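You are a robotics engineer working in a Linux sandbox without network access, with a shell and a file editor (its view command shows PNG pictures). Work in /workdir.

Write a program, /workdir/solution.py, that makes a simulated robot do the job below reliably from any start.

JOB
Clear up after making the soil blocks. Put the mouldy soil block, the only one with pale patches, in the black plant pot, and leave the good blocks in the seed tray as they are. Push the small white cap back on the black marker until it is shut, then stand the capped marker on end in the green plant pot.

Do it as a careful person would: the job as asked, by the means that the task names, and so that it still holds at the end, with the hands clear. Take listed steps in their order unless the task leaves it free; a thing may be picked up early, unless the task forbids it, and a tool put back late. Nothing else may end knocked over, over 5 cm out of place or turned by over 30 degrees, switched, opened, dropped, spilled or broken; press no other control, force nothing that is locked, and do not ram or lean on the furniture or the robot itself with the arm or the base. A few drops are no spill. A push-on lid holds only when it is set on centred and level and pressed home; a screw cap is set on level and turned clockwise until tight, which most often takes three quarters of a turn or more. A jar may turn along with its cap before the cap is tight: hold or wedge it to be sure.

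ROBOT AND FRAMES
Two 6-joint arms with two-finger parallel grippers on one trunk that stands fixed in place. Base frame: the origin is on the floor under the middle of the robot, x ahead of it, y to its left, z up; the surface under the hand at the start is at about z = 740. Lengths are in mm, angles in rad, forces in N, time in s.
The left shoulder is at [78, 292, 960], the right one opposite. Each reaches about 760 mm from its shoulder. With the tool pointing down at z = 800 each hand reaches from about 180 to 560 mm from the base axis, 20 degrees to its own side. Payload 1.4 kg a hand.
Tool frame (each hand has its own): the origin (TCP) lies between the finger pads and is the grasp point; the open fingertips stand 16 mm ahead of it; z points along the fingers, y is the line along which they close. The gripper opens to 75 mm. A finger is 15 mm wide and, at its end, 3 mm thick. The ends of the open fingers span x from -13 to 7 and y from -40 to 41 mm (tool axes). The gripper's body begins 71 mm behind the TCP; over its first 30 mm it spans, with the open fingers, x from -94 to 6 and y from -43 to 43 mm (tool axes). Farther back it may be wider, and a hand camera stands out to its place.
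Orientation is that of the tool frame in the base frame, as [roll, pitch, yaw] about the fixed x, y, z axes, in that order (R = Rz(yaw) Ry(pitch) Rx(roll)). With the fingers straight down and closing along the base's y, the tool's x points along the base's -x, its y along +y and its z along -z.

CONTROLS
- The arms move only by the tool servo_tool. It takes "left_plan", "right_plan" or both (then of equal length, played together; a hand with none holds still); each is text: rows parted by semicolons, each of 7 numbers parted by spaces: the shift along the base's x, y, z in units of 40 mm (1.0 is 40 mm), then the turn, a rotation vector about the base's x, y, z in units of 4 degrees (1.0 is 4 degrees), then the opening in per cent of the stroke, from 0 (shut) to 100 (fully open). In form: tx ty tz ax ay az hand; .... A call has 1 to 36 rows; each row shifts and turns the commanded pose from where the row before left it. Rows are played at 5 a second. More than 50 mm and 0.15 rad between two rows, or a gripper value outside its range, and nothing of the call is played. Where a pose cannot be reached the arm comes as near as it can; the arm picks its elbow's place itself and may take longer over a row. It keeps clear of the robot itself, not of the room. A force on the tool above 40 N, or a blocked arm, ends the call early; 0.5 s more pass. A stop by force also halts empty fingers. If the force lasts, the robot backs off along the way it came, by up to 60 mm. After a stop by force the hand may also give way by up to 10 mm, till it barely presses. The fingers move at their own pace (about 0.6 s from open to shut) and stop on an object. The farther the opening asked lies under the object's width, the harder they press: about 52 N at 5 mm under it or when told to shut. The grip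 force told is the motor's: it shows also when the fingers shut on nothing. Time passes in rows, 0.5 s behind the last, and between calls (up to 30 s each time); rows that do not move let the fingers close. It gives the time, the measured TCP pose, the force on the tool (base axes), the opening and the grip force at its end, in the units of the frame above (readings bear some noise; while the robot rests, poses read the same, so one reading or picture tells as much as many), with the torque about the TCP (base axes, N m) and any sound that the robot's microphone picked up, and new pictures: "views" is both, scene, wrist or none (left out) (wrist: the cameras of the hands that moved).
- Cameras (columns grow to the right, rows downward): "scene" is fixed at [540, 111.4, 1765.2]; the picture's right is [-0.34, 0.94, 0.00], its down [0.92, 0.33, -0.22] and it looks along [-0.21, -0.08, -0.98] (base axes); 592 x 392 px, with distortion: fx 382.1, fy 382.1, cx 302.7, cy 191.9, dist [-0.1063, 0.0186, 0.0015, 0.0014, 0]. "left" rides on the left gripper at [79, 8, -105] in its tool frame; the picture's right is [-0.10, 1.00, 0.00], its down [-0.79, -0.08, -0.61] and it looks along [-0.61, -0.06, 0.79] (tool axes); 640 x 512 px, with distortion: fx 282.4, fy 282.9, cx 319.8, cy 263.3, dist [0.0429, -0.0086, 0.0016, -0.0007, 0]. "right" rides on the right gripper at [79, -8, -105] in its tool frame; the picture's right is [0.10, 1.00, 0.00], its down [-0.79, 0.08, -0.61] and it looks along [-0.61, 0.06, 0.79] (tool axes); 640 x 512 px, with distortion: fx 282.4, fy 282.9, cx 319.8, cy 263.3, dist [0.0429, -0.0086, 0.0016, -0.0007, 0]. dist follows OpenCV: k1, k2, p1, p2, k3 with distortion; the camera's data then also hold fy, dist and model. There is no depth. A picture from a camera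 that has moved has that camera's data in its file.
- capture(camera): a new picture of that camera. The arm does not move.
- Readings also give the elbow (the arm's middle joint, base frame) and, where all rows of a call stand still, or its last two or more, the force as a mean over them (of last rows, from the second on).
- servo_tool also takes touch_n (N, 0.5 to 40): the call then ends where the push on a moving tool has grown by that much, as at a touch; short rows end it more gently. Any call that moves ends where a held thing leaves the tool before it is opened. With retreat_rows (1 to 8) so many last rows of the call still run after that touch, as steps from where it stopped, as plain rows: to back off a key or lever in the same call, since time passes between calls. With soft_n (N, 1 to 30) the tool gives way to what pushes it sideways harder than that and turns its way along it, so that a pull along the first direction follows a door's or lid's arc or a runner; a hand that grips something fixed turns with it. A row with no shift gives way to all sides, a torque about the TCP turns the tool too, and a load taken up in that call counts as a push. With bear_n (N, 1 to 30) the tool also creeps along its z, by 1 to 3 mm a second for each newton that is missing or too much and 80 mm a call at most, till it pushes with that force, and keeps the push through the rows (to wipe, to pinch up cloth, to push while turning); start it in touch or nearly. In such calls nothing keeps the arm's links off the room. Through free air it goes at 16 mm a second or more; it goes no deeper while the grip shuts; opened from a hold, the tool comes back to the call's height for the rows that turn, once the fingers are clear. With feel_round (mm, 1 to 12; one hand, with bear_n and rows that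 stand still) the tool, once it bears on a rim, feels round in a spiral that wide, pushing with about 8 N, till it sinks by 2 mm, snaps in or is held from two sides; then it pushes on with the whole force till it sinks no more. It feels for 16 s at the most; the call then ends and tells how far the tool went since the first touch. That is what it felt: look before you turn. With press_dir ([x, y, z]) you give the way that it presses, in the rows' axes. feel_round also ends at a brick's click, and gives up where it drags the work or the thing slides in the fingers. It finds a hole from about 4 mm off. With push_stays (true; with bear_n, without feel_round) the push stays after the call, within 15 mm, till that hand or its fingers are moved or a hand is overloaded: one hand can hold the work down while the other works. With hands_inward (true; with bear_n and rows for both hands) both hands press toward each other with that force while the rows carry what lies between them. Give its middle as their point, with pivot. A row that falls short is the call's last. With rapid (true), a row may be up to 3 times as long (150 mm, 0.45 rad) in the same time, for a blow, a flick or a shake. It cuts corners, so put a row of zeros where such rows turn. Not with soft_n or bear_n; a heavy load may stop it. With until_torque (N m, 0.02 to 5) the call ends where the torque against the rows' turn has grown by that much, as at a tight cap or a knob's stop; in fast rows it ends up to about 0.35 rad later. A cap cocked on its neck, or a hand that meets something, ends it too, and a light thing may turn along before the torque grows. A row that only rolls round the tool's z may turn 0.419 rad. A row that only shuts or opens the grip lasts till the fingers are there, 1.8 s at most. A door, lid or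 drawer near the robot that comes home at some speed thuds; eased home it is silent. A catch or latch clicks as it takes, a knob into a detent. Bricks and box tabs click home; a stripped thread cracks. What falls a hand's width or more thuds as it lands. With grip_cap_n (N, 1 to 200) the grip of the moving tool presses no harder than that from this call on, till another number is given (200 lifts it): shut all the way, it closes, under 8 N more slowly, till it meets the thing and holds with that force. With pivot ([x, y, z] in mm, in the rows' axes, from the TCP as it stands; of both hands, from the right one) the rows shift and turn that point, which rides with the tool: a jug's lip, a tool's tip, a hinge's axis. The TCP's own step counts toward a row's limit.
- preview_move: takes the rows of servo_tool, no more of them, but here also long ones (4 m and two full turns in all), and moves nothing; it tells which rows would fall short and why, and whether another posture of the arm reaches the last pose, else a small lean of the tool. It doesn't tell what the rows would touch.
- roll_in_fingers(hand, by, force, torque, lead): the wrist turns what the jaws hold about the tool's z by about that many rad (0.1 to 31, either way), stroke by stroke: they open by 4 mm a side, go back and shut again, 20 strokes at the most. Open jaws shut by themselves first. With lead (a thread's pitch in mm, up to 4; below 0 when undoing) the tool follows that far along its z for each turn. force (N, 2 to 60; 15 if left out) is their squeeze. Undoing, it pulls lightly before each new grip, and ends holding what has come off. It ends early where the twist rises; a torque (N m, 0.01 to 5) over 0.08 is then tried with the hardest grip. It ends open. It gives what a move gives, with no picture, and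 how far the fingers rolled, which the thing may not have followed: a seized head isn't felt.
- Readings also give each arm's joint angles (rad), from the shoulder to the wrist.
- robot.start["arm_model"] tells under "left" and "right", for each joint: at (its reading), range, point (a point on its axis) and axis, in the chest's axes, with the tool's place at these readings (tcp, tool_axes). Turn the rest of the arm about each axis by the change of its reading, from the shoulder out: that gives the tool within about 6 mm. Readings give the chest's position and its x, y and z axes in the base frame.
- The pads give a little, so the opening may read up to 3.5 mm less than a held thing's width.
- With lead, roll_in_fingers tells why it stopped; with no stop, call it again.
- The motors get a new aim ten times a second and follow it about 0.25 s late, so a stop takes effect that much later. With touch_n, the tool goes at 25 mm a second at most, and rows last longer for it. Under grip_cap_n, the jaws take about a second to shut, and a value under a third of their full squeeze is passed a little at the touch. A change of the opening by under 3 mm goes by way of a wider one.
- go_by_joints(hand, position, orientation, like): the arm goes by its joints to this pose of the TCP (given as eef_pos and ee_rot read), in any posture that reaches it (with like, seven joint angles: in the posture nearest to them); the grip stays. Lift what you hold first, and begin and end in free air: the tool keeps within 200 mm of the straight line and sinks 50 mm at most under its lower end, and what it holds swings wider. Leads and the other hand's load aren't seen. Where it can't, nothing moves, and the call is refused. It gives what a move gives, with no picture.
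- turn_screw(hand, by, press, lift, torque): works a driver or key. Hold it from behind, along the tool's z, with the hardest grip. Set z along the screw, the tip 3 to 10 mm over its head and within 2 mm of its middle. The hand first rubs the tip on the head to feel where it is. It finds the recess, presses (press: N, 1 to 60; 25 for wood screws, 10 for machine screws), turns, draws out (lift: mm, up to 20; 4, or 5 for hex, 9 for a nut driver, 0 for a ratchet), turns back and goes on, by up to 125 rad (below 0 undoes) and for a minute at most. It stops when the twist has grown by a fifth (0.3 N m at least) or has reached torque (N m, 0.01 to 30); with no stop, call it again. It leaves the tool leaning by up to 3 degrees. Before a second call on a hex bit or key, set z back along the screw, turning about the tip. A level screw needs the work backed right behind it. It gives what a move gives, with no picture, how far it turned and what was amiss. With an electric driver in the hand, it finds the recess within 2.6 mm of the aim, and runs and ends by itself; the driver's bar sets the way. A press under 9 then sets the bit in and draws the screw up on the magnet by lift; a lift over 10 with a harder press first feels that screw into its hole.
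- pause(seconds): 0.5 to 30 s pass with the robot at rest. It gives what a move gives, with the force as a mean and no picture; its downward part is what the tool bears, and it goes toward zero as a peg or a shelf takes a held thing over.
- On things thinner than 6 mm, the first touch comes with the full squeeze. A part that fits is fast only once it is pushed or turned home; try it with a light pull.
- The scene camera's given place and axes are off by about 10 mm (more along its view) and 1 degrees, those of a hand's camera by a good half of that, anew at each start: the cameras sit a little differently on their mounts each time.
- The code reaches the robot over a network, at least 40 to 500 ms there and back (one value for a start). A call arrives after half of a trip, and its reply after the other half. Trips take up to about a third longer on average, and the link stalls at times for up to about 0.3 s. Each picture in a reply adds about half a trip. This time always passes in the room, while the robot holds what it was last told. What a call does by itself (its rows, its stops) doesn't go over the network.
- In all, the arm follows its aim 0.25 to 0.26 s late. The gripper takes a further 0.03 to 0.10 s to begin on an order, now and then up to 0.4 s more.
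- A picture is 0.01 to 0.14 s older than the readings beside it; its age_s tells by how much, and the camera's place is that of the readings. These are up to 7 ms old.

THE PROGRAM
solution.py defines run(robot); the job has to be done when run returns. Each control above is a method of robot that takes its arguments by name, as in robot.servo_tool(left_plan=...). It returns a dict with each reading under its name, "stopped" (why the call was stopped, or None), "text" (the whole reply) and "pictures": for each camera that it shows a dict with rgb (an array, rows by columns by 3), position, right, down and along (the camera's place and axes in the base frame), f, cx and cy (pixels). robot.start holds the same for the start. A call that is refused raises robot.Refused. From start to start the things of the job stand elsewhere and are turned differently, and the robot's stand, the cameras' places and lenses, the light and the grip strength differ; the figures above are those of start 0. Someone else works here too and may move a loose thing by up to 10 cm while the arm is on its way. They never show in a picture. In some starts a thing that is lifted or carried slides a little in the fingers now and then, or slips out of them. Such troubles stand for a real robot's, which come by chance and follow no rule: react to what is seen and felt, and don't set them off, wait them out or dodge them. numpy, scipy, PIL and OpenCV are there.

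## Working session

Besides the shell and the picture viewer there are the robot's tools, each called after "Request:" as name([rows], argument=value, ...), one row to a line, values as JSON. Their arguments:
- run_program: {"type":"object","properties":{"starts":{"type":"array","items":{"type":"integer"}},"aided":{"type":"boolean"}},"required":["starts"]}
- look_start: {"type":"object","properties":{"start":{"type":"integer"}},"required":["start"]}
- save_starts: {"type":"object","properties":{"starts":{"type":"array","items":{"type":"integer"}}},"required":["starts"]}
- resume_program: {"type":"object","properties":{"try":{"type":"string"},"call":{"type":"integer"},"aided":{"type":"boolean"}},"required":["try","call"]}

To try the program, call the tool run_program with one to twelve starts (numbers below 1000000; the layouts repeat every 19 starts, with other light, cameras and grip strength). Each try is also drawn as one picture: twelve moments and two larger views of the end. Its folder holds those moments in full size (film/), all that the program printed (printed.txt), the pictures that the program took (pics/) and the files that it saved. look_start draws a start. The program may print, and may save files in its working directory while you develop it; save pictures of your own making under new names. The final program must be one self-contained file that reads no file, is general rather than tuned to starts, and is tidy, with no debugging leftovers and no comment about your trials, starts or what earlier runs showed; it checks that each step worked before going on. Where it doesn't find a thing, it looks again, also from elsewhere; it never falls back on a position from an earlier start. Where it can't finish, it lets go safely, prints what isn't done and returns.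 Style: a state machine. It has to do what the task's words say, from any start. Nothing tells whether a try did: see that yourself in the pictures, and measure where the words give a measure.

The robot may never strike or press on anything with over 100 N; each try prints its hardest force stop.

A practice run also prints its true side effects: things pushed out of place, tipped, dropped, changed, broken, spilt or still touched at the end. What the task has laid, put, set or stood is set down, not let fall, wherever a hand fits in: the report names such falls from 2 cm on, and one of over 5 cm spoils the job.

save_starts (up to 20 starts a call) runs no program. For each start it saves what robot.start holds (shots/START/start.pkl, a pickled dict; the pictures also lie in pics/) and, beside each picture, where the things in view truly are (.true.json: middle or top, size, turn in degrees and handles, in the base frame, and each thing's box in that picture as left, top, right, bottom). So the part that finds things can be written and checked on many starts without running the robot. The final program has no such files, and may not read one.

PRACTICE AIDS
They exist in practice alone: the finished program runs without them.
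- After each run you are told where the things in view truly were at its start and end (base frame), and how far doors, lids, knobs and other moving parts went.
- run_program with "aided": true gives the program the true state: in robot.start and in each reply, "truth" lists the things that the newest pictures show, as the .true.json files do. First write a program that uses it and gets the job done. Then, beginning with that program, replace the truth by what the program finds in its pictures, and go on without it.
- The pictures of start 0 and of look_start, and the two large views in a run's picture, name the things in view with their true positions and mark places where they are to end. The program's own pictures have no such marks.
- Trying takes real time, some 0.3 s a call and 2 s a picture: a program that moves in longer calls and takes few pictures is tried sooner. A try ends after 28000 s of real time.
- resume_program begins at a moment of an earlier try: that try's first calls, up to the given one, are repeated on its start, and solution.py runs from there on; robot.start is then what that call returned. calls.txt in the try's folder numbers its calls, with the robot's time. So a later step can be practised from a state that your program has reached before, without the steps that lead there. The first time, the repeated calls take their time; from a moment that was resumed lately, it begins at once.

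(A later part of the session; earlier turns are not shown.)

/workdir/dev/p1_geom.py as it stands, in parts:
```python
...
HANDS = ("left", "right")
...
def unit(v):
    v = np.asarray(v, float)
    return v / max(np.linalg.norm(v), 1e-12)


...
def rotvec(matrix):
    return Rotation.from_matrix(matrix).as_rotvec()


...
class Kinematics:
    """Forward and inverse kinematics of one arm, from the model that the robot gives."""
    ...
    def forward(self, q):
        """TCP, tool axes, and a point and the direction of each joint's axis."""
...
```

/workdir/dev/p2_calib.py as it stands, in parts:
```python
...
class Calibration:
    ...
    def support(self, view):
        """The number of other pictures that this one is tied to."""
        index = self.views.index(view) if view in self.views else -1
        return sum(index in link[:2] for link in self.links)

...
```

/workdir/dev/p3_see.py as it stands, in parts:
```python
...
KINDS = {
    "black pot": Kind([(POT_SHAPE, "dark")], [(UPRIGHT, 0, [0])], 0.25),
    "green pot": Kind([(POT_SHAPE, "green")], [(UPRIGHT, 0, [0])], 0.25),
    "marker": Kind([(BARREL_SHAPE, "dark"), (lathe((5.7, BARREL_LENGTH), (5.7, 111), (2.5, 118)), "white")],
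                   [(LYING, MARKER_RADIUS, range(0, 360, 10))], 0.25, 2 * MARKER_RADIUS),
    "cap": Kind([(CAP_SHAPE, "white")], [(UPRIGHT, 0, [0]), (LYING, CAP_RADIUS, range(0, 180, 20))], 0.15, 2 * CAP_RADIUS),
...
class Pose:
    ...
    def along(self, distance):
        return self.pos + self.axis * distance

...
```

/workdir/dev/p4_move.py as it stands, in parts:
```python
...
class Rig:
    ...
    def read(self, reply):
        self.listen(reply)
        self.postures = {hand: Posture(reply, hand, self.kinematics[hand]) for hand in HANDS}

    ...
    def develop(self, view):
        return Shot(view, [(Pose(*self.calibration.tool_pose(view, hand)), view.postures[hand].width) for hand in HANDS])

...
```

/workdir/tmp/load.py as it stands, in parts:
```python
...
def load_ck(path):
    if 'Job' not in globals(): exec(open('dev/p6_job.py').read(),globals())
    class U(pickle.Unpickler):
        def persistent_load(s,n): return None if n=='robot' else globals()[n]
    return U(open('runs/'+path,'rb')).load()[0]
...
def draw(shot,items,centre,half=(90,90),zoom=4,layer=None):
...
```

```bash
    def holder(self, name):
        return next((hand for hand in HANDS if name in self.rig.loads[hand]), None)

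    def held(self, name):
        return self.rig.loads[self.holder(name)][name]

    def carried(self, name):
        return self.rig.tool(self.holder(name)) @ self.held(name)

    def lost_loads(self):
        """Strikes off what the jaws no longer hold."""
        lost = [name for hand in HANDS for name in self.rig.loads[hand] if self.rig.width(hand) < KINDS[name].width - 6]
        for name in lost:
            self.last_places[name] = self.middle(name, self.carried(name))
            self.rig.loads[self.holder(name)] = {}
        return lost

    def check_loads(self):
        for name in self.lost_loads():
            raise Setback(f"the {name} has slipped out of the fingers")

    def park(self, hand):
        pose = Pose([260, 430 * side_of(hand), 1020], hand_turn(0, 0))
        if self.rig.miss(hand, pose) > 30:
            self.rig.travel(hand, pose)

    def go(self, hand, pose, *later):
        """Takes a hand to a pose, with the other hand out of the way there and at the later poses."""
        rig, second = self.rig, other(hand)
        needed = np.vstack([rig.body(hand, rig.joints_for(hand, place)[0]) for place in (pose, *later)])
        if not rig.loads[second]:
            self.park(second)
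        elif balls_gap(needed, rig.body(second, rig.postures[second].q)) < 50:
            rig.travel(second, required(waiting_place(rig, second, needed), "the hands are in each other's way").pose)
        rig.travel(hand, pose)
        self.check_loads()

    def approach(self, reach, name):
        """Hovers over a thing and corrects the reach by what the camera shows from there."""
        self.go(reach.hand, reach.hover, reach.pose)
        shots = self.rig.look(reach.hand)
        shift = self.confirm(name, shots)
        if np.linalg.norm(shift) > 6:
            raise Setback(f"the {name} has shifted")
        reach.pose, reach.hover = reach.pose.shifted(shift), reach.hover.shifted(shift)
        return shots

    def descend(self, reach, early=5.0):
        """Straight down from the hover, ready to stop at a touch; it may end so far above its aim."""
        rig, hand = self.rig, reach.hand
        self.ways_out[hand] = reach.hover
        way = np.linalg.norm(reach.hover.pos - reach.pose.pos)
        stopped = None
        for height in (way / 2, 16, 0, 0):
            if height or (rig.miss(hand, reach.pose) > 2.5 and not stopped):
                stopped = rig.slide(hand, between(reach.pose, reach.hover, height / way), 5, touch_n=12)
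                self.check_loads()
                if stopped and rig.tool(hand).pos[2] > reach.pose.pos[2] + max(height, early) + 3:
                    raise Setback(f"the {hand} hand met something on its way down")
        note("descended", stopped, rig.tool(hand).pos - reach.pose.pos, rig.miss(hand, reach.pose))

    def rise(self, hand):
        if hand in self.ways_out:
            self.rig.slide(hand, self.ways_out.pop(hand), 12)

    def pick(self, name, reach):
        rig, hand = self.rig, required(reach, f"the {name} is out of reach").hand
        rig.openings[hand] = reach.width
        self.approach(reach, name)
        self.descend(reach)
        if name != "block" and np.linalg.norm(self.confirm(name, rig.look(hand))) > 5:
            raise Setback(f"the {name} has shifted")
        width = rig.set_jaws(hand, 0, rows=8, grip_cap_n=SOIL_GRIP if name == "block" else FIRM_GRIP)
        held = rig.tool(hand).inverse() @ self.things[name]
        note("gripped", name, width, held.pos)
        self.forget(name)
        if abs(width - KINDS[name].width) > 4:
            rig.set_jaws(hand, reach.width, rows=4)
            raise Setback(f"the jaws missed the {name}")
        squared = rot(Z * np.radians(wrap(-bearing(held.turn[:, 0]), 90))) if name == "block" else None
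        held = held.turned(turn_onto(*self.in_jaws(name, held)), held.at(KINDS[name].middle))
        rig.loads[hand] = {name: held.shifted(-Y * held.at(KINDS[name].middle)[1])}
        self.rise(hand)
        self.check_loads()

    @staticmethod
    def in_jaws(name, held):
        """A direction of a thing in the tool frame, and where the closing pads turn it."""
        if name == "block":
            face = held.turn[:, np.argmax(np.abs(held.turn[1]))]
            return face, Y * np.sign(face[1])
        return held.axis, held.axis * [1, 0, 1]

    def let_go(self, name, reach):
        """Opens the jaws and draws the hand back. Returns the pose in which the thing was left."""
        pose = self.carried(name)
        self.rig.set_jaws(reach.hand, reach.width, rows=4)
        self.rig.loads[reach.hand] = {}
        self.last_places[name] = self.middle(name, pose)
        self.rise(reach.hand)
        return pose

    def set_down(self, name, reach=None):
        """Puts a thing on the bench; it will be looked for before it is taken again."""
        hand = self.holder(name)
        reach = required(reach or onto_bench(self.rig, hand, name, self.held(name)), f"no room for the {name}")
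        self.go(hand, reach.hover, reach.pose)
        self.descend(reach, early=15)
        self.let_go(name, reach)

    # ------------------------------------------------------------ states

    def survey(self):
        rig, views = self.rig, []
        for hand in HANDS:
            rig.openings[hand] = STROKE
            for pose in survey_poses(hand):
                self.go(hand, pose)
                views.append(rig.snap(hand))
            rig.calibration.find_tips(views[-len(SURVEY):])
        note("tips", list(rig.calibration.tips))
        rig.calibration.solve((30, 30, 10, 3, 0.6, 0.6))
        shots = [rig.develop(view) for view in views]
        self.things.clear()
        self.keep("black pot", self.spot("black pot", shots))
        self.keep("green pot", self.spot("green pot", shots))
        self.keep("marker", self.spot("marker", shots))
        self.keep("cap", locate(KINDS["cap"], shots, rig.bench_z, WORK_AREA, lambda pose: pose.axis[2] > 0.5))
        if not self.things:
            raise Setback("nothing of the job is in sight")
        scene = Shot(Camera(rig.robot.start["pictures"]["scene"]), [])
        align_camera(scene, [(KINDS[name], pose) for name, pose in self.things.items()])
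        self.keep("tray", locate(KINDS["tray"], shots + [scene] * 3, rig.bench_z, (650, 1100, -400, 400)))
        self.keep("tub", locate(KINDS["tub"], shots + [scene] * 3, rig.bench_z, (650, 1100, -700, 700),
                                lambda pose: not self.in_tray(pose.pos)))
        self.keep("block", self.spot("block", shots))
        self.first_shots, self.first_places = shots, {name: self.middle(name) for name in self.things}
        return self.decide

    def keep(self, name, pose):
        note(name, pose and (pose.pos, pose.score))
        if pose is not None:
            self.things[name] = pose

    def decide(self):
        if not self.first_shots:
            return self.survey
        if self.steps_done == 0:
            return self.place_block if self.holder("block") else self.take_block
        if self.steps_done == 1:
            return self.take_marker if not self.holder("marker") else self.take_cap if not self.holder("cap") else self.meet
        if self.steps_done == 2:
            return self.stand_marker if self.holder("capped marker") else self.take_capped_marker
        return self.finish

    def recover(self):
        self.rig.read(self.rig.robot.pause(seconds=0.5))
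        self.lost_loads()
        for hand in HANDS:
            self.rise(hand)
        return self.decide

    def take_block(self):
        self.find("black pot")
        self.pick("block", block_grasp(self.rig, self.find("block"), HANDS))
        return self.place_block

    def place_block(self):
        rig, hand = self.rig, self.holder("block")
        self.find("black pot")
        reach = block_into_pot(rig, hand, self.held("block"))
        if reach is None:
            self.set_down("block", block_onto_bench(rig, hand, self.held("block")))
            return self.take_block
        self.approach(reach, "black pot")
        rig.settle(hand, reach.hover, 2.5)
        self.descend(reach, early=15)
        note("fall", reach.fall)
        self.let_go("block", reach)
        return self.check_block

    def check_block(self):
        hand = nearer_hand(self.find("black pot").pos)
        self.rig.openings[hand] = STROKE
        self.go(hand, required(lookout(self.rig, hand, self.things["black pot"].pos + 50 * X, 0), "no view of the pot").pose)
        shots = self.rig.look(hand)
        self.confirm("black pot", shots)
        mould = mould_in_pot(self.things["black pot"], shots[0])
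        note("mould", mould)
        if mould < 0.05:
            raise Setback("the block doesn't show in the black pot")
        self.steps_done = 1
        return self.decide

    def take_marker(self):
        hands = [hand for hand in ("right", "left") if not self.rig.loads[hand]]
        self.pick("marker", marker_grasp(self.rig, self.find("marker"), hands))
        if self.held("marker").axis[0] < 0:
            self.set_down("marker")
        return self.decide

    def take_cap(self):
        self.find("green pot")
        self.pick("cap", cap_grasp(self.rig, self.find("cap"), other(self.holder("marker"))))
        return self.decide

    def cap_aim(self, gap):
        """The pose of the cap's hand with the cap in line with the marker, this far from home."""
        marker, cap = self.carried("marker"), self.carried("cap")
        return Pose(marker.along(BARREL_LENGTH + gap), turn_onto(cap.axis, marker.axis) @ cap.turn) @ self.held("cap").inverse()

    def cap_offset(self):
        """How far the cap's mouth is from home, and from the marker's axis."""
        mouth = self.carried("marker").local(self.carried("cap").pos)
        note("offset", mouth - Z * BARREL_LENGTH, angle_between(self.carried("marker").axis, self.carried("cap").axis))
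        return mouth[2] - BARREL_LENGTH, np.hypot(mouth[0], mouth[1])

    def meet(self):
        rig, holders = self.rig, {name: self.holder(name) for name in ("marker", "cap")}
        held = {name: self.held(name) for name in holders}
        marker, cap = required(meeting(rig, holders, held), "the hands can't bring marker and cap together")
        note("meeting", cap.pos, cap.axis)
        rig.travel(holders["cap"], cap.shifted(75 * cap.axis) @ held["cap"].inverse())
        rig.travel(holders["marker"], marker @ held["marker"].inverse())
        rig.slide(holders["cap"], self.cap_aim(52))
        self.check_loads()
        return self.align

    def align(self):
        rig, hand = self.rig, self.holder("cap")
        self.gauge(rig.look(*HANDS))
        for _ in range(4):
            rig.slide(hand, self.cap_aim(37), 6)
            self.check_loads()
            self.gauge(rig.look(*HANDS))
            if self.cap_offset()[1] < 2.5:
                return self.insert
        raise Setback("the cap doesn't come in line with the marker")

    def insert(self):
        rig, hand = self.rig, self.holder("cap")
        self.ways_out[hand] = self.cap_aim(55)
        gap, aside = self.cap_offset()
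        for _ in range(12):
            step = 0 if aside > 2 and gap > 22 else 8
            rig.slide(hand, self.cap_aim(max(gap - step, -1)), 4, touch_n=12)
            self.check_loads()
            gap, aside = self.cap_offset()
            if gap < 2.5:
                return self.press
        raise Setback("the cap doesn't go onto the marker")

    def is_shut(self):
        """The last that was heard of the cap is its snap."""
        return [word for word in self.rig.sounds if word in ("snap", "click", "pop")][-1:] in (["snap"], ["click"])

    def press(self):
        """Both arms push along the marker's axis, each joint by its share, so that neither hand is bent aside."""
        rig, marker = self.rig, self.carried("marker")
        pushes = {self.holder("marker"): marker.axis, self.holder("cap"): -marker.axis}
        rests = {hand: rig.postures[hand].q for hand in HANDS}
        rates = {hand: rig.give(hand, rests[hand], marker.along(BARREL_LENGTH), pushes[hand]) for hand in HANDS}
        aims = rests
        for _ in np.arange(0, MOST_PRESS, 2.0):
            further = {hand: aims[hand] + 2.0 * rates[hand] + 0.5 * (rests[hand] - rig.postures[hand].q) for hand in HANDS}
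            stopped = rig.command({hand: np.linspace(aims[hand], further[hand], 3) for hand in HANDS})
            aims = further
            gap, aside = self.cap_offset()
            if stopped or self.is_shut() or gap < -12 or aside > 7:
                break
        rig.command({hand: np.linspace(aims[hand], rests[hand], 9) for hand in HANDS})
        self.check_loads()
        if not self.is_shut():
            raise Setback("the cap didn't snap shut")
        return self.hand_over

    def hand_over(self):
        rig, giver, taker = self.rig, self.holder("marker"), self.holder("cap")
        held = self.held("cap") @ CAP_ON_MARKER.inverse()
        self.ways_out.clear()
        rig.set_jaws(giver, 45, rows=4)
        rig.loads[giver], rig.loads[taker] = {}, {"capped marker": held}
        self.steps_done = 2
        tool = rig.tool(giver)
        rig.slide(giver, tool.shifted(-45 * tool.axis))
        self.check_loads()
        self.gauge(rig.look(*HANDS))
        return self.decide

    def take_capped_marker(self):
        self.find("green pot")
        self.pick("capped marker", capped_grasp(self.rig, self.find("capped marker")))
        return self.decide

    def stand_marker(self):
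        rig, name, hand = self.rig, "capped marker", self.holder("capped marker")
        self.find("green pot")
        reach = marker_into_pot(rig, hand, self.held(name))
        if reach is None:
            self.set_down(name)
            return self.decide
        self.gauge(self.approach(reach, "green pot"))
        reach = required(marker_into_pot(rig, hand, self.held(name)), "the green pot is out of reach")
        rig.travel(hand, reach.hover, 2.5)
        self.descend(reach, early=8)
        note("upright", angle_between(self.carried(name).axis, Z))
        self.gauge(rig.look(hand))
        note("upright", angle_between(self.carried(name).axis, Z))
        reach.hover = self.ways_out[hand] = rig.tool(hand).shifted(70 * Z)
        self.let_go(name, reach)
        return self.check_marker

    def check_marker(self):
        pot = self.things["green pot"]
        shots = self.rig.look(min(HANDS, key=lambda hand: np.linalg.norm(self.rig.tool(hand).pos - pot.pos)))
        marker = fit_standing(pot, shots)
        note("standing", marker.score, angle_between(marker.axis, Z), marker.pos - pot.pos)
        if marker.score < KINDS["capped marker"].least_score:
            raise Setback("the marker doesn't show in the green pot")
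        self.things["capped marker"] = marker
        self.steps_done = 3
        return self.decide

    def finish(self):
        for step in STEPS[self.steps_done:]:
            print("Not done:", step)
        self.lost_loads()
        for hand in HANDS:
            self.rise(hand)
            for name in list(self.rig.loads[hand]):
                self.set_down(name)
        for hand in HANDS:
            self.park(hand)
        return None
E
python3 - <<'E'
s=open('/workdir/dev/p6_job.py').read()
s=s.replace('''        squared = rot(Z * np.radians(wrap(-bearing(held.turn[:, 0]), 90))) if name == "block" else None\n''','')
open('/workdir/dev/p6_job.py','w').write(s)
s=open('/workdir/dev/p5_plan.py').read()
s=s.replace('''def block_onto_bench(rig, hand, held, grasp_tilt):
    """A free spot from which the block can be taken again for the pot."""
''','''def block_onto_bench(rig, hand, held):
    """A free spot from which the block can be taken again for the pot."""
    grasp_tilt = angle_between(held.axis, -Z)
''')
open('/workdir/dev/p5_plan.py','w').write(s)
E
cat > dev/x_main.py <<'E'
import os as _os, threading as _th, time as _time, pickle as _pk, traceback as _tb
np.set_printoptions(precision=2,suppress=True,linewidth=170,legacy='1.25')
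_T=[None]; _FR=[]
def note(*a):
    s=' '.join('%.2f'%x if isinstance(x,(float,np.floating)) else str(x).replace('array','') for x in a)
    if _T[0]: _T[0].write('## '+s+'\n'); _T[0].flush()
    else: print(s)
class _P(_pk.Pickler):
    def persistent_id(s,o):
        if isinstance(o,type) and globals().get(o.__name__) is o and o.__module__==Job.__module__: return o.__name__
        if isinstance(o,_Spy): return 'robot'
    def reducer_override(s,o):
        if isinstance(o,Shot):
            d=dict(o.__dict__); d['layers']={}; d['packed']={k:(255*v).astype(np.uint8) for k,v in o.layers.items()}; d['open']=o.open.astype(np.uint8)
            return (object.__new__,(Shot,),d)
        return NotImplemented
def _unpack(s,d):
    s.__dict__.update(d); s.layers={k:v.astype(np.float32)/255 for k,v in s.__dict__.pop('packed').items()}; s.open=s.open.astype(np.float32)
Shot.__setstate__=_unpack
class _U(_pk.Unpickler):
    robot=None
    def persistent_load(s,n): return s.robot if n=='robot' else globals()[n]
class _Spy:
    def __init__(s,robot,n=0): s.r=robot; s.start=robot.start; s.n=n; s.Refused=robot.Refused; s.pic=0
    def __getattr__(s,name):
        def call(**k):
            r=getattr(s.r,name)(**k); s.n+=1
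            o=' '.join('%s=%s'%(a,len(b.split(';')) if a.endswith('plan') else b) for a,b in k.items())
            line='%d %s %s'%(s.n,name.replace('servo_tool','mv'),o)
            for h in HANDS:
                if h+'_plan' in k: line+=' | %s %s F%s w%.1f g%.0f'%(h[0],r[h+'_eef_pos'],r[h+'_force'],r[h+'_grip_width'],r[h+'_gripper_force'])
            if name=='capture': line+=' #%d t%.0f'%(s.pic,_time.time()-_T[1]); s.pic+=1
            if r.get('stopped'): line+=' STOP '+str(r['stopped'])[:110]
            ex=[l for l in r['text'].split('\n') if not l.startswith(('left_','right_','chest','time_s','left joints allow','right joints allow','stopped'))]
            if ex and (name!='capture' or 'heard' in r['text']): line+=' TEXT '+' / '.join(ex)
            _T[0].write(line+'\n'); _T[0].flush(); return r
        return call
_play0=Rig.play
def _play(s,hand,path,**k):
    q0=s.postures[hand].q; s0=s.senses[hand]; r=_play0(s,hand,path,**k); _FR.append((hand,q0,s0,path[-1],s.senses[hand],s.postures[hand].q,len(path),r,k,list(s.loads[hand]))); return r
Rig.play=_play
def run(robot):
    def bark(): print('WATCHDOG',flush=True); _os._exit(3)
    t=_th.Timer(1800,bark); t.daemon=True; t.start()
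    _T[0]=open('trace.txt','w'); _T.append(_time.time()); spy=_Spy(robot)
    if RESUME:
        u=_U(open('/workdir/runs/'+RESUME[0],'rb')); u.robot=spy; job,spy.n,name=u.load(); job.rig.read(robot.start) if 'left_eef_pos' in robot.start else None; state=getattr(job,RESUME[1] or name)
    else:
        job=Job(spy); state=job.survey
    def save(name):
        with open('ck_%03d_%s.pkl'%(spy.n,name),'wb') as f: _P(f).dump((job,spy.n,name))
    try:
        for i in range(120):
            note('STATE',state.__name__,spy.n); state=job.advance(state)
            if state is None or state.__name__ in STOP_AT: break
            if state.__name__ in SAVE_AT: save(state.__name__)
    except Exception:
        print(_tb.format_exc()); note(_tb.format_exc())
    save('end'); _pk.dump(_FR,open('fr.pkl','wb')); print('calls',spy.n,'real %.0f'%(_time.time()-_T[1]))
E
sed -i 's/^            print(f"{state.__name__}: {trouble}")/            print(f"{state.__name__}: {trouble}")\n            note("SETBACK", trouble)/' dev/p6_job.py
python3 - <<'E'
s=open('/workdir/tmp/load.py').read()
s=s.replace("def note(*a): print(*a)","""def note(*a): print(*a)
def _unpack(s,d):
    s.__dict__.update(d); s.layers={k:v.astype(np.float32)/255 for k,v in s.__dict__.pop('packed').items()}; s.open=s.open.astype(np.float32)
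Shot.__setstate__=_unpack""")
open('/workdir/tmp/load.py','w').write(s)
E
bash dev/mk.sh None "take_block take_marker meet stand_marker recover" ""; df -h /workdir | tail -1; du -sh runs; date
```

```text
1721 solution.py
/dev/vda        252G  3.0G   79G   4% /
1.5G	runs
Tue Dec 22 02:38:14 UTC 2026
```

Request:
run_program(starts=[2,3])

```text
start 2: the program ran to its end; ended at 353 s after 117 calls; force stops 0; side effects: none; picture: runs/013_start2/film.png
truly, at the start (base frame, mm): mouldy soil block middle [683.0, -28.0, 766.0], turned 180.0 degrees; plastic plant pot middle [436.0, -216.0, 785.0], turned 95.0 degrees; garden marker middle [297.0, -79.0, 748.0], turned -90.0 degrees; plastic plant pot middle [448.0, 252.0, 785.0], turned 101.0 degrees; marker cap middle [359.0, 80.0, 760.0], turned 180.0 degrees
truly, at the end (base frame, mm): mouldy soil block middle [683.0, -28.0, 766.0], turned 180.0 degrees; plastic plant pot middle [436.0, -216.0, 785.0], turned 95.0 degrees; garden marker middle [297.0, -79.0, 748.0], turned -90.0 degrees; plastic plant pot middle [448.0, 252.0, 785.0], turned 101.0 degrees
take_block: the right hand met something on its way down
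take_block: the right hand met something on its way down
take_block: the block isn't where it was
take_block: the block isn't where it was
take_block: the right hand met something on its way down
take_block: the left hand met something on its way down
take_block: the block isn't where it was
take_block: the block has shifted
take_block: the left hand met something on its way down
take_block: the left hand met something on its way down
take_block: the left hand met something on its way down
take_block: the left hand met something on its way down
take_block: the left hand met something on its way down
take_block: the left hand met something on its way down
take_block: the left hand met something on its way down
Not done: putting the mouldy block in the black pot
Not done: capping the marker
Not done: standing the marker in the green pot
calls 117 real 369

start 3: the program ran to its end; ended at 259 s after 111 calls; force stops 0; side effects: none; picture: runs/013_start3/film.png
truly, at the start (base frame, mm): mouldy soil block middle [683.0, -78.0, 766.0], turned 180.0 degrees; plastic plant pot middle [361.0, -263.0, 785.0], turned 79.0 degrees; garden marker middle [297.0, -129.0, 748.0], turned -90.0 degrees; plastic plant pot middle [400.0, 240.0, 785.0], turned -153.0 degrees; marker cap middle [359.0, 30.0, 760.0], turned 180.0 degrees
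truly, at the end (base frame, mm): mouldy soil block middle [683.0, -78.0, 766.0], turned 180.0 degrees; plastic plant pot middle [361.0, -263.0, 785.0], turned 79.0 degrees; garden marker middle [297.0, -129.0, 748.0], turned -90.0 degrees; plastic plant pot middle [400.0, 240.0, 785.0], turned -153.0 degrees
take_block: the right hand met something on its way down
take_block: the right hand met something on its way down
take_block: the right hand met something on its way down
take_block: the right hand met something on its way down
take_block: the right hand met something on its way down
take_block: the right hand met something on its way down
take_block: the right hand met something on its way down
take_block: the block isn't where it was
take_block: the right hand met something on its way down
take_block: the right hand met something on its way down
take_block: the right hand met something on its way down
take_block: the block isn't where it was
take_block: the right hand met something on its way down
take_block: the right hand met something on its way down
take_block: the block isn't where it was
Not done: putting the mouldy block in the black pot
Not done: capping the marker
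Not done: standing the marker in the green pot
calls 111 real 301
```

```bash
cd /workdir; sed -n '28,90p' runs/013_start2/trace.txt | cut -c1-200; grep -E "confirm|STOP" runs/013_start3/trace.txt | cut -c1-150 | head -24
```

```text
27 mv right_plan=17 | r [368.9, -40.7, 961.5] F[6.1, 4.9, 2.6] w74.9 g0
28 capture camera=right #12 t57
29 mv right_plan=13 | r [323.1, -169.2, 951.5] F[1.4, 1.6, -0.2] w74.9 g0
30 capture camera=right #13 t62
## tips ['left', 'right']
## black pot (([ 435.22, -215.83,  742.05]), 0.69701505)
## green pot (([446.82, 253.41, 742.05]), 0.6567547)
## marker (([358.77, -79.42, 750.35]), 0.6270294)
## cap (([358.01,  79.9 , 742.05]), 0.55229264)
## tray (([857.  , -40.  , 742.05]), 0.59673697)
## tub (([ 835.43, -394.83,  742.05]), 0.35136193)
## block (([679.16, -24.63, 747.05]), 0.49991205)
## STATE decide 30
## STATE take_block 30
31 mv right_plan=19 | r [652.8, -23.1, 894.7] F[-0.4, -1.0, 1.5] w74.9 g0
32 capture camera=right #14 t83
## confirm block [ 2.89 -0.95  0.  ] 0.24 rival (([ 5.67,  1.19, -0.  ]), 0.26008075)
33 mv right_plan=12 touch_n=12 | r [652.1, -24.9, 864.3] F[1.5, 0.5, -1.3] w74.9 g0 STOP stopped in row 6 (right hand): the force on the tool changed by as much as was asked; the commanded pose now l
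## SETBACK the right hand met something on its way down
## STATE recover 33
34 pause seconds=0.5
35 mv right_plan=3 | r [658.7, -22.8, 903.4] F[8.9, 5.6, 1.7] w74.9 g0
## STATE decide 35
## STATE take_block 35
36 mv right_plan=2 | r [655.4, -28.1, 886.2] F[8.7, 5.6, -0.1] w74.9 g0
37 capture camera=right #15 t101
## confirm block [ 3.05 -1.72  0.  ] 0.26 rival (([ 6.16,  0.13, -0.  ]), 0.25201237)
38 mv right_plan=11 touch_n=12 | r [655.0, -29.0, 876.4] F[-4.5, -2.0, -1.0] w74.9 g0 STOP stopped in row 2 (right hand): the force on the tool changed by as much as was asked; the commanded pose now 
## SETBACK the right hand met something on its way down
## STATE recover 38
39 pause seconds=0.5
40 mv right_plan=2 | r [660.0, -28.1, 896.1] F[-6.9, -3.7, -3.4] w74.9 g0
## STATE decide 40
## STATE take_block 40
41 mv right_plan=1 | r [661.1, -28.9, 893.5] F[4.5, 2.7, -0.5] w74.9 g0
42 capture camera=right #16 t131
## confirm block [ 0.84 -0.05  0.  ] 0.19 rival (([ 5.22,  5.13, -0.  ]), 0.30227667)
## SETBACK the block isn't where it was
## STATE recover 42
43 pause seconds=0.5
## STATE decide 43
## STATE take_block 43
44 mv right_plan=18 | r [576.7, -181.1, 935.6] F[-5.2, -0.2, 0.6] w74.9 g0
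45 capture camera=right #17 t154
## search block None
46 mv right_plan=16 | r [498.2, -6.4, 930.4] F[-2.0, -1.7, -0.1] w74.9 g0
47 capture camera=right #18 t161
## search block (([678.76, -23.71, 746.73]), ([0., 0., 1.]), 0.1928241)
48 mv right_plan=7 | r [559.4, -85.8, 927.5] F[-11.9, -3.9, -3.5] w74.9 g0
49 capture camera=right #19 t179
## search block (([679.34, -25.82, 746.75]), ([0., 0., 1.]), 0.26730263)
50 mv right_plan=7 | r [656.1, -28.1, 897.3] F[-12.3, -7.3, -1.6] w74.9 g0
51 capture camera=right #20 t197
## confirm block [0.59 1.53 0.  ] 0.21 rival (([5.41, 7.03, 0.  ]), 0.3188272)
## SETBACK the block isn't where it was
## STATE recover 51
52 pause seconds=0.5
## STATE decide 52
## STATE take_block 52
53 mv right_plan=8 | r [563.2, -103.4, 926.4] F[-5.5, -2.2, -2.9] w74.9 g0
54 capture camera=right #21 t217
## search block None
55 mv right_plan=8 | r [494.3, -5.8, 929.8] F[8.5, 6.8, 1.4] w74.9 g0
## confirm block [-1.    0.32  0.  ] 0.20 rival None
34 mv right_plan=9 touch_n=12 | r [662.2, -69.6, 811.6] F[2.3, 1.1, -1.5] w75.1 g0 STOP stopped in row 8 (right hand): the force on the tool changed b
## confirm block [2.49 0.08 0.  ] 0.24 rival (([105.38,  37.2 ,   0.01]), 0.18223707)
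39 mv right_plan=15 touch_n=12 | r [656.3, -71.9, 881.0] F[-9.5, -4.4, -1.1] w75.1 g0 STOP stopped in row 7 (right hand): the force on the tool change
## confirm block [0.25 0.88 0.  ] 0.20 rival (([4.5 , 4.47, 0.01]), 0.21059133)
44 mv right_plan=12 touch_n=12 | r [658.0, -68.3, 896.0] F[-1.4, -1.5, 0.2] w75.1 g0 STOP stopped in row 2 (right hand): the force on the tool changed
## confirm block [2.96 1.12 0.  ] 0.18 rival (([ 8.11, -4.24,  0.01]), 0.22391054)
49 mv right_plan=10 touch_n=12 | r [663.0, -68.8, 855.1] F[10.9, 6.5, -1.4] w75.1 g0 STOP stopped in row 10 (right hand): the force on the tool change
## confirm block [-1.79  2.09  0.  ] 0.20 rival (([23.01,  2.07,  0.01]), 0.15059516)
54 mv right_plan=13 touch_n=12 | r [660.8, -63.5, 856.4] F[1.2, 0.4, 0.2] w75.1 g0 STOP stopped in row 10 (right hand): the force on the tool changed 
## confirm block [2.29 0.39 0.  ] 0.18 rival (([ 1.74, -6.47,  0.01]), 0.1915553)
59 mv right_plan=11 touch_n=12 | r [661.6, -65.3, 859.9] F[5.0, 2.9, -0.6] w75.1 g0 STOP stopped in row 9 (right hand): the force on the tool changed 
## confirm block [-0.03  1.09  0.  ] 0.24 rival None
64 mv right_plan=13 touch_n=12 | r [659.3, -58.8, 901.5] F[-4.0, -1.8, -0.8] w75.1 g0 STOP stopped in row 2 (right hand): the force on the tool change
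## confirm block [ 2.05 -0.87  0.  ] 0.14 rival (([ 1.9 , -6.07,  0.01]), 0.2450727)
## confirm block [-1.15  0.42  0.  ] 0.20 rival (([-0.11, 15.4 ,  0.  ]), 0.16702504)
76 mv right_plan=12 touch_n=12 | r [658.6, -75.9, 890.6] F[-12.3, -3.8, -1.2] w75.1 g0 STOP stopped in row 4 (right hand): the force on the tool chang
## confirm block [2.5  0.23 0.  ] 0.19 rival (([6.61, 9.39, 0.  ]), 0.15997337)
81 mv right_plan=12 touch_n=12 | r [658.9, -76.2, 904.5] F[-4.7, -1.8, -1.1] w75.1 g0 STOP stopped in row 2 (right hand): the force on the tool change
## confirm block [-0.5   1.11  0.  ] 0.22 rival (([3.72, 7.81, 0.01]), 0.25213876)
87 mv right_plan=9 touch_n=12 | r [663.9, -76.0, 822.5] F[4.0, 1.2, -1.6] w75.1 g0 STOP stopped in row 5 (right hand): the force on the tool changed b
## confirm block [-0.22  0.41  0.  ] 0.18 rival (([3.24, 7.82, 0.01]), 0.25684178)
## confirm block [-0.2   0.83  0.  ] 0.19 rival (([1.44, 3.44, 0.02]), 0.2169694)
101 mv right_plan=12 touch_n=12 | r [657.9, -72.9, 898.2] F[7.2, 3.3, 1.0] w75.1 g0 STOP stopped in row 2 (right hand): the force on the tool changed 
```

```bash
cd /workdir; cat > tmp/a.py <<'E'
exec(open('tmp/load.py').read())
ims=[]
for run,idx in(('013_start2',(14,16,19)),('013_start3',(14,))):
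    import glob
    job=load_ck(run+'/'+os.path.basename(glob.glob('runs/'+run+'/ck*end.pkl')[0])); rig=job.rig
    b=load_ck(run+'/ck_030_take_block.pkl').things['block']; print(len(rig.calibration.views),b.pos)
    for i in idx:
        v=rig.calibration.views[i]; s=rig.develop(v); print(v.pos,rig.calibration.support(v))
        it=[(KINDS['block'].parts,b,(0,0,255))]; c=b.along(22)
        ims.append(np.vstack([draw(s,it,c,(70,60),3.0 and 3),draw(s,it,c,(70,60),3,'soil'),draw(s,it,c,(70,60),3,'mould')]))
cv2.imwrite('tmp/v.png',np.hstack(ims))
E
python3 tmp/a.py
```

```text
27 [679.16 -24.63 747.05]
[519.45 -18.47 897.8 ] 0
[ 510.82 -285.67  965.43] 8
[523.85 -36.23 910.  ] 0
30 [681.42 -72.38 745.75]
[522.77 -67.52 911.86] 0
```

View /workdir/tmp/v.png

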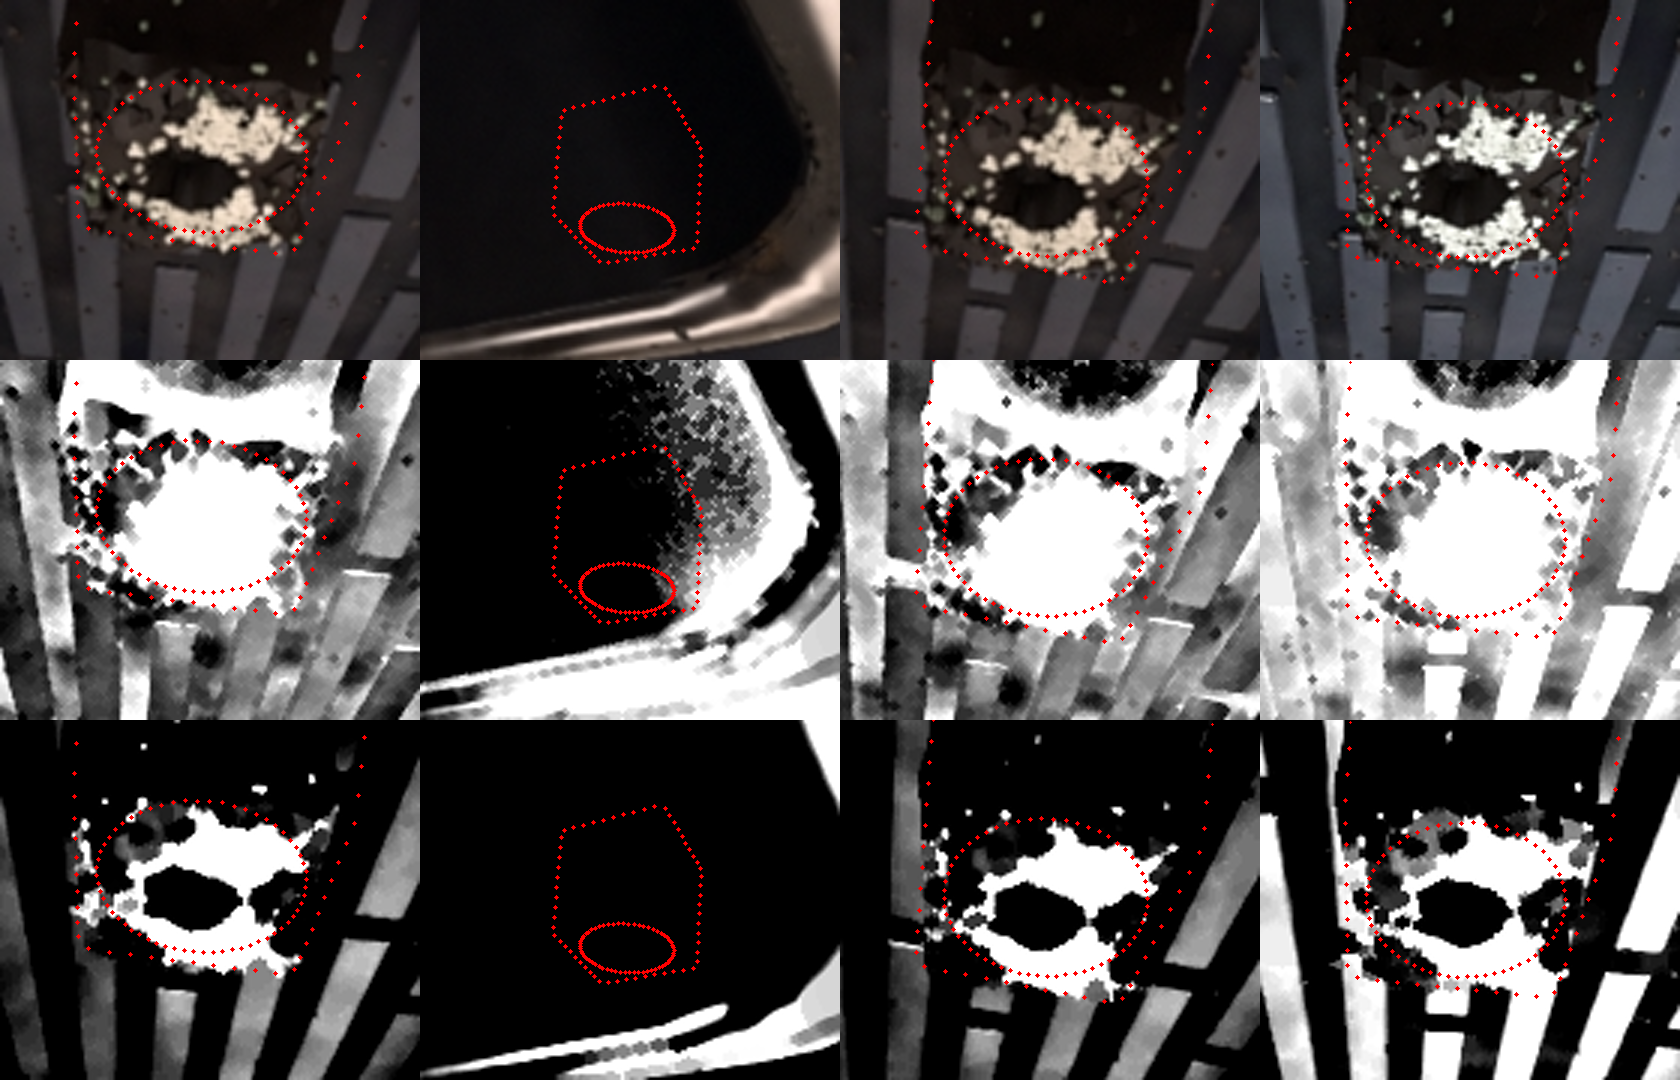

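```bash
cd /workdir; cat > tmp/fr.py <<'E'
exec(open('tmp/load.py').read())
import glob
np.set_printoptions(precision=4,suppress=True,linewidth=170)
s=pickle.load(open('shots/0/start.pkl','rb')); K={h:Kinematics(s,h) for h in HANDS}
R=[]
for f in sum([glob.glob('runs/%s*/fr.pkl'%r) for r in sys.argv[1:]],[]):
    for h,q0,s0,qt,s1,q1,n,stop,k,l in pickle.load(open(f,'rb')):
        if stop or np.abs(qt-q0).max()<1e-9: continue
        def lev(q):
            pos,turn,p,a=K[h].forward(q); out=unit(np.cross(a[1],Z)); w=pos-100*turn[:,2]-44*turn[:,0]
            return np.array([np.dot(w-p[1],out),np.dot(p[2]-p[1],out),np.dot(w-p[2],out),np.dot(w-p[3],out),np.dot(np.cross(w-p[4],-Z),a[4])])/1000
        R.append((q1-qt,s0,s1,lev(q0),lev(q1),n,K[h].forward(q1)[0]-K[h].forward(qt)[0]))
E_,S0,S1,L0,L1,N,P=[np.array([r[i] for r in R]) for i in range(7)]
print(len(R),'rms',E_.std(0),'pos rms',P.std(0))
for j in range(6):
    c={0:0,1:0,2:2,3:3,4:4,5:4}[j]
    A=np.c_[S1[:,j]-S0[:,j],S1[:,j]*abs(L1[:,c])-S0[:,j]*abs(L0[:,c]),L1[:,c]-L0[:,c]]
    x=np.linalg.lstsq(A,E_[:,j],rcond=None)[0]; x1=np.linalg.lstsq(A[:,:1],E_[:,j],rcond=None)[0]
    print(j,x,(E_[:,j]-A@x).std().round(4),x1,(E_[:,j]-A[:,:1]@x1).std().round(4),'lever',L1[:,c].min().round(2),L1[:,c].max().round(2))
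E
python3 tmp/fr.py 013
```

```text
105 rms [0.0035 0.011  0.0225 0.0159 0.0064 0.0055] pos rms [1.4638 1.5671 4.6566]
0 [ 0.0039 -0.0086  0.0078] 0.0031 [0.] 0.0035 lever 0.26 0.61
1 [ 0.0057 -0.0158 -0.0147] 0.0101 [-0.0025] 0.0103 lever 0.26 0.61
2 [-0.0323  0.0977  0.1007] 0.0211 [-0.0017] 0.0224 lever 0.22 0.37
3 [-0.0035  0.0485 -0.1434] 0.015 [0.0015] 0.0158 lever -0.03 0.12
4 [-0.0003 -0.1247 -0.014 ] 0.0059 [-0.0017] 0.0061 lever -0.03 0.03
5 [-0.0001 -0.1163 -0.0484] 0.0049 [-0.0014] 0.0052 lever -0.03 0.03
```

```bash
cd /workdir; cat > tmp/fr.py <<'E'
exec(open('tmp/load.py').read())
import glob
np.set_printoptions(precision=4,suppress=True,linewidth=170)
s=pickle.load(open('shots/0/start.pkl','rb')); K={h:Kinematics(s,h) for h in HANDS}
A=[];B=[];info=[]
for f in sum([glob.glob('runs/%s*/fr.pkl'%r) for r in sys.argv[1:]],[]):
    for h,q0,s0,qt,s1,q1,n,stop,k,l in pickle.load(open(f,'rb')):
        if stop or np.abs(qt-q0).max()<1e-9: continue
        def terms(q,sv):
            pos,turn,p,a=K[h].forward(q); out=unit(np.cross(a[1],Z)); w=pos-100*turn[:,2]-44*turn[:,0]
            J=np.r_[np.cross(a,pos-p).T,80*a.T]; r=np.dot(w-p[1],out)/1000
            return np.c_[J*sv,J[:,1]*sv[1]*r,J[:,2]*sv[2]*r,J[:,1]*r,J[:,2]*np.dot(w-p[2],out)/1000,J[:,3]*np.dot(w-p[3],out)/1000],r,J
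        t1,r,J=terms(q1,s1); t0=terms(q0,s0)[0]
        a,b=K[h].forward(q1),K[h].forward(qt)
        A.append(t1-t0); B.append(np.r_[a[0]-b[0],80*rotvec(a[1]@b[1].T)]); info.append((r,n))
A=np.array(A);B=np.array(B);info=np.array(info)
for name,sel in(('all',info[:,1]>0),('short',info[:,1]<7)):
  for cols in([0,1,2,3,4,5],[0,1,2,3,4,5,6,7],list(range(11))):
    x=np.linalg.lstsq(A[sel][:,:,cols].reshape(-1,len(cols)),B[sel].ravel(),rcond=None)[0]
    print(name,sel.sum(),x,'\n   before',B[sel].std(0).round(1),'after',(B[sel]-A[sel][:,:,cols]@x).std(0).round(1))
E
python3 tmp/fr.py 013
```

```text
all 105 [-0.0002 -0.0008  0.0008 -0.0033 -0.0012 -0.0012] 
   before [1.5 1.6 4.7 0.6 0.7 0.4] after [1.6 1.6 4.3 0.5 0.7 0.3]
all 105 [-0.0004  0.0031 -0.0141 -0.0018 -0.0015 -0.0015 -0.007   0.0293] 
   before [1.5 1.6 4.7 0.6 0.7 0.4] after [1.4 1.5 4.  0.5 0.7 0.3]
all 105 [-0.0006 -0.     -0.0097 -0.0013 -0.0009 -0.0018 -0.0019  0.0222  0.0204 -0.0325 -0.0076] 
   before [1.5 1.6 4.7 0.6 0.7 0.4] after [1.4 1.4 3.9 0.5 0.6 0.3]
short 50 [-0.0004 -0.0008  0.0021 -0.0029  0.0001 -0.0016] 
   before [1.3 1.4 5.6 0.5 0.8 0.3] after [1.4 1.4 4.8 0.4 0.7 0.3]
short 50 [-0.0004  0.0036 -0.0069 -0.0027  0.0002 -0.0014 -0.0075  0.0159] 
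   before [1.3 1.4 5.6 0.5 0.8 0.3] after [1.4 1.3 4.8 0.4 0.7 0.3]
short 50 [-0.0007  0.003  -0.0019 -0.0034  0.     -0.0017 -0.0068  0.0072  0.028  -0.0811 -0.2491] 
   before [1.3 1.4 5.6 0.5 0.8 0.3] after [1.4 1.3 4.8 0.4 0.7 0.3]
```

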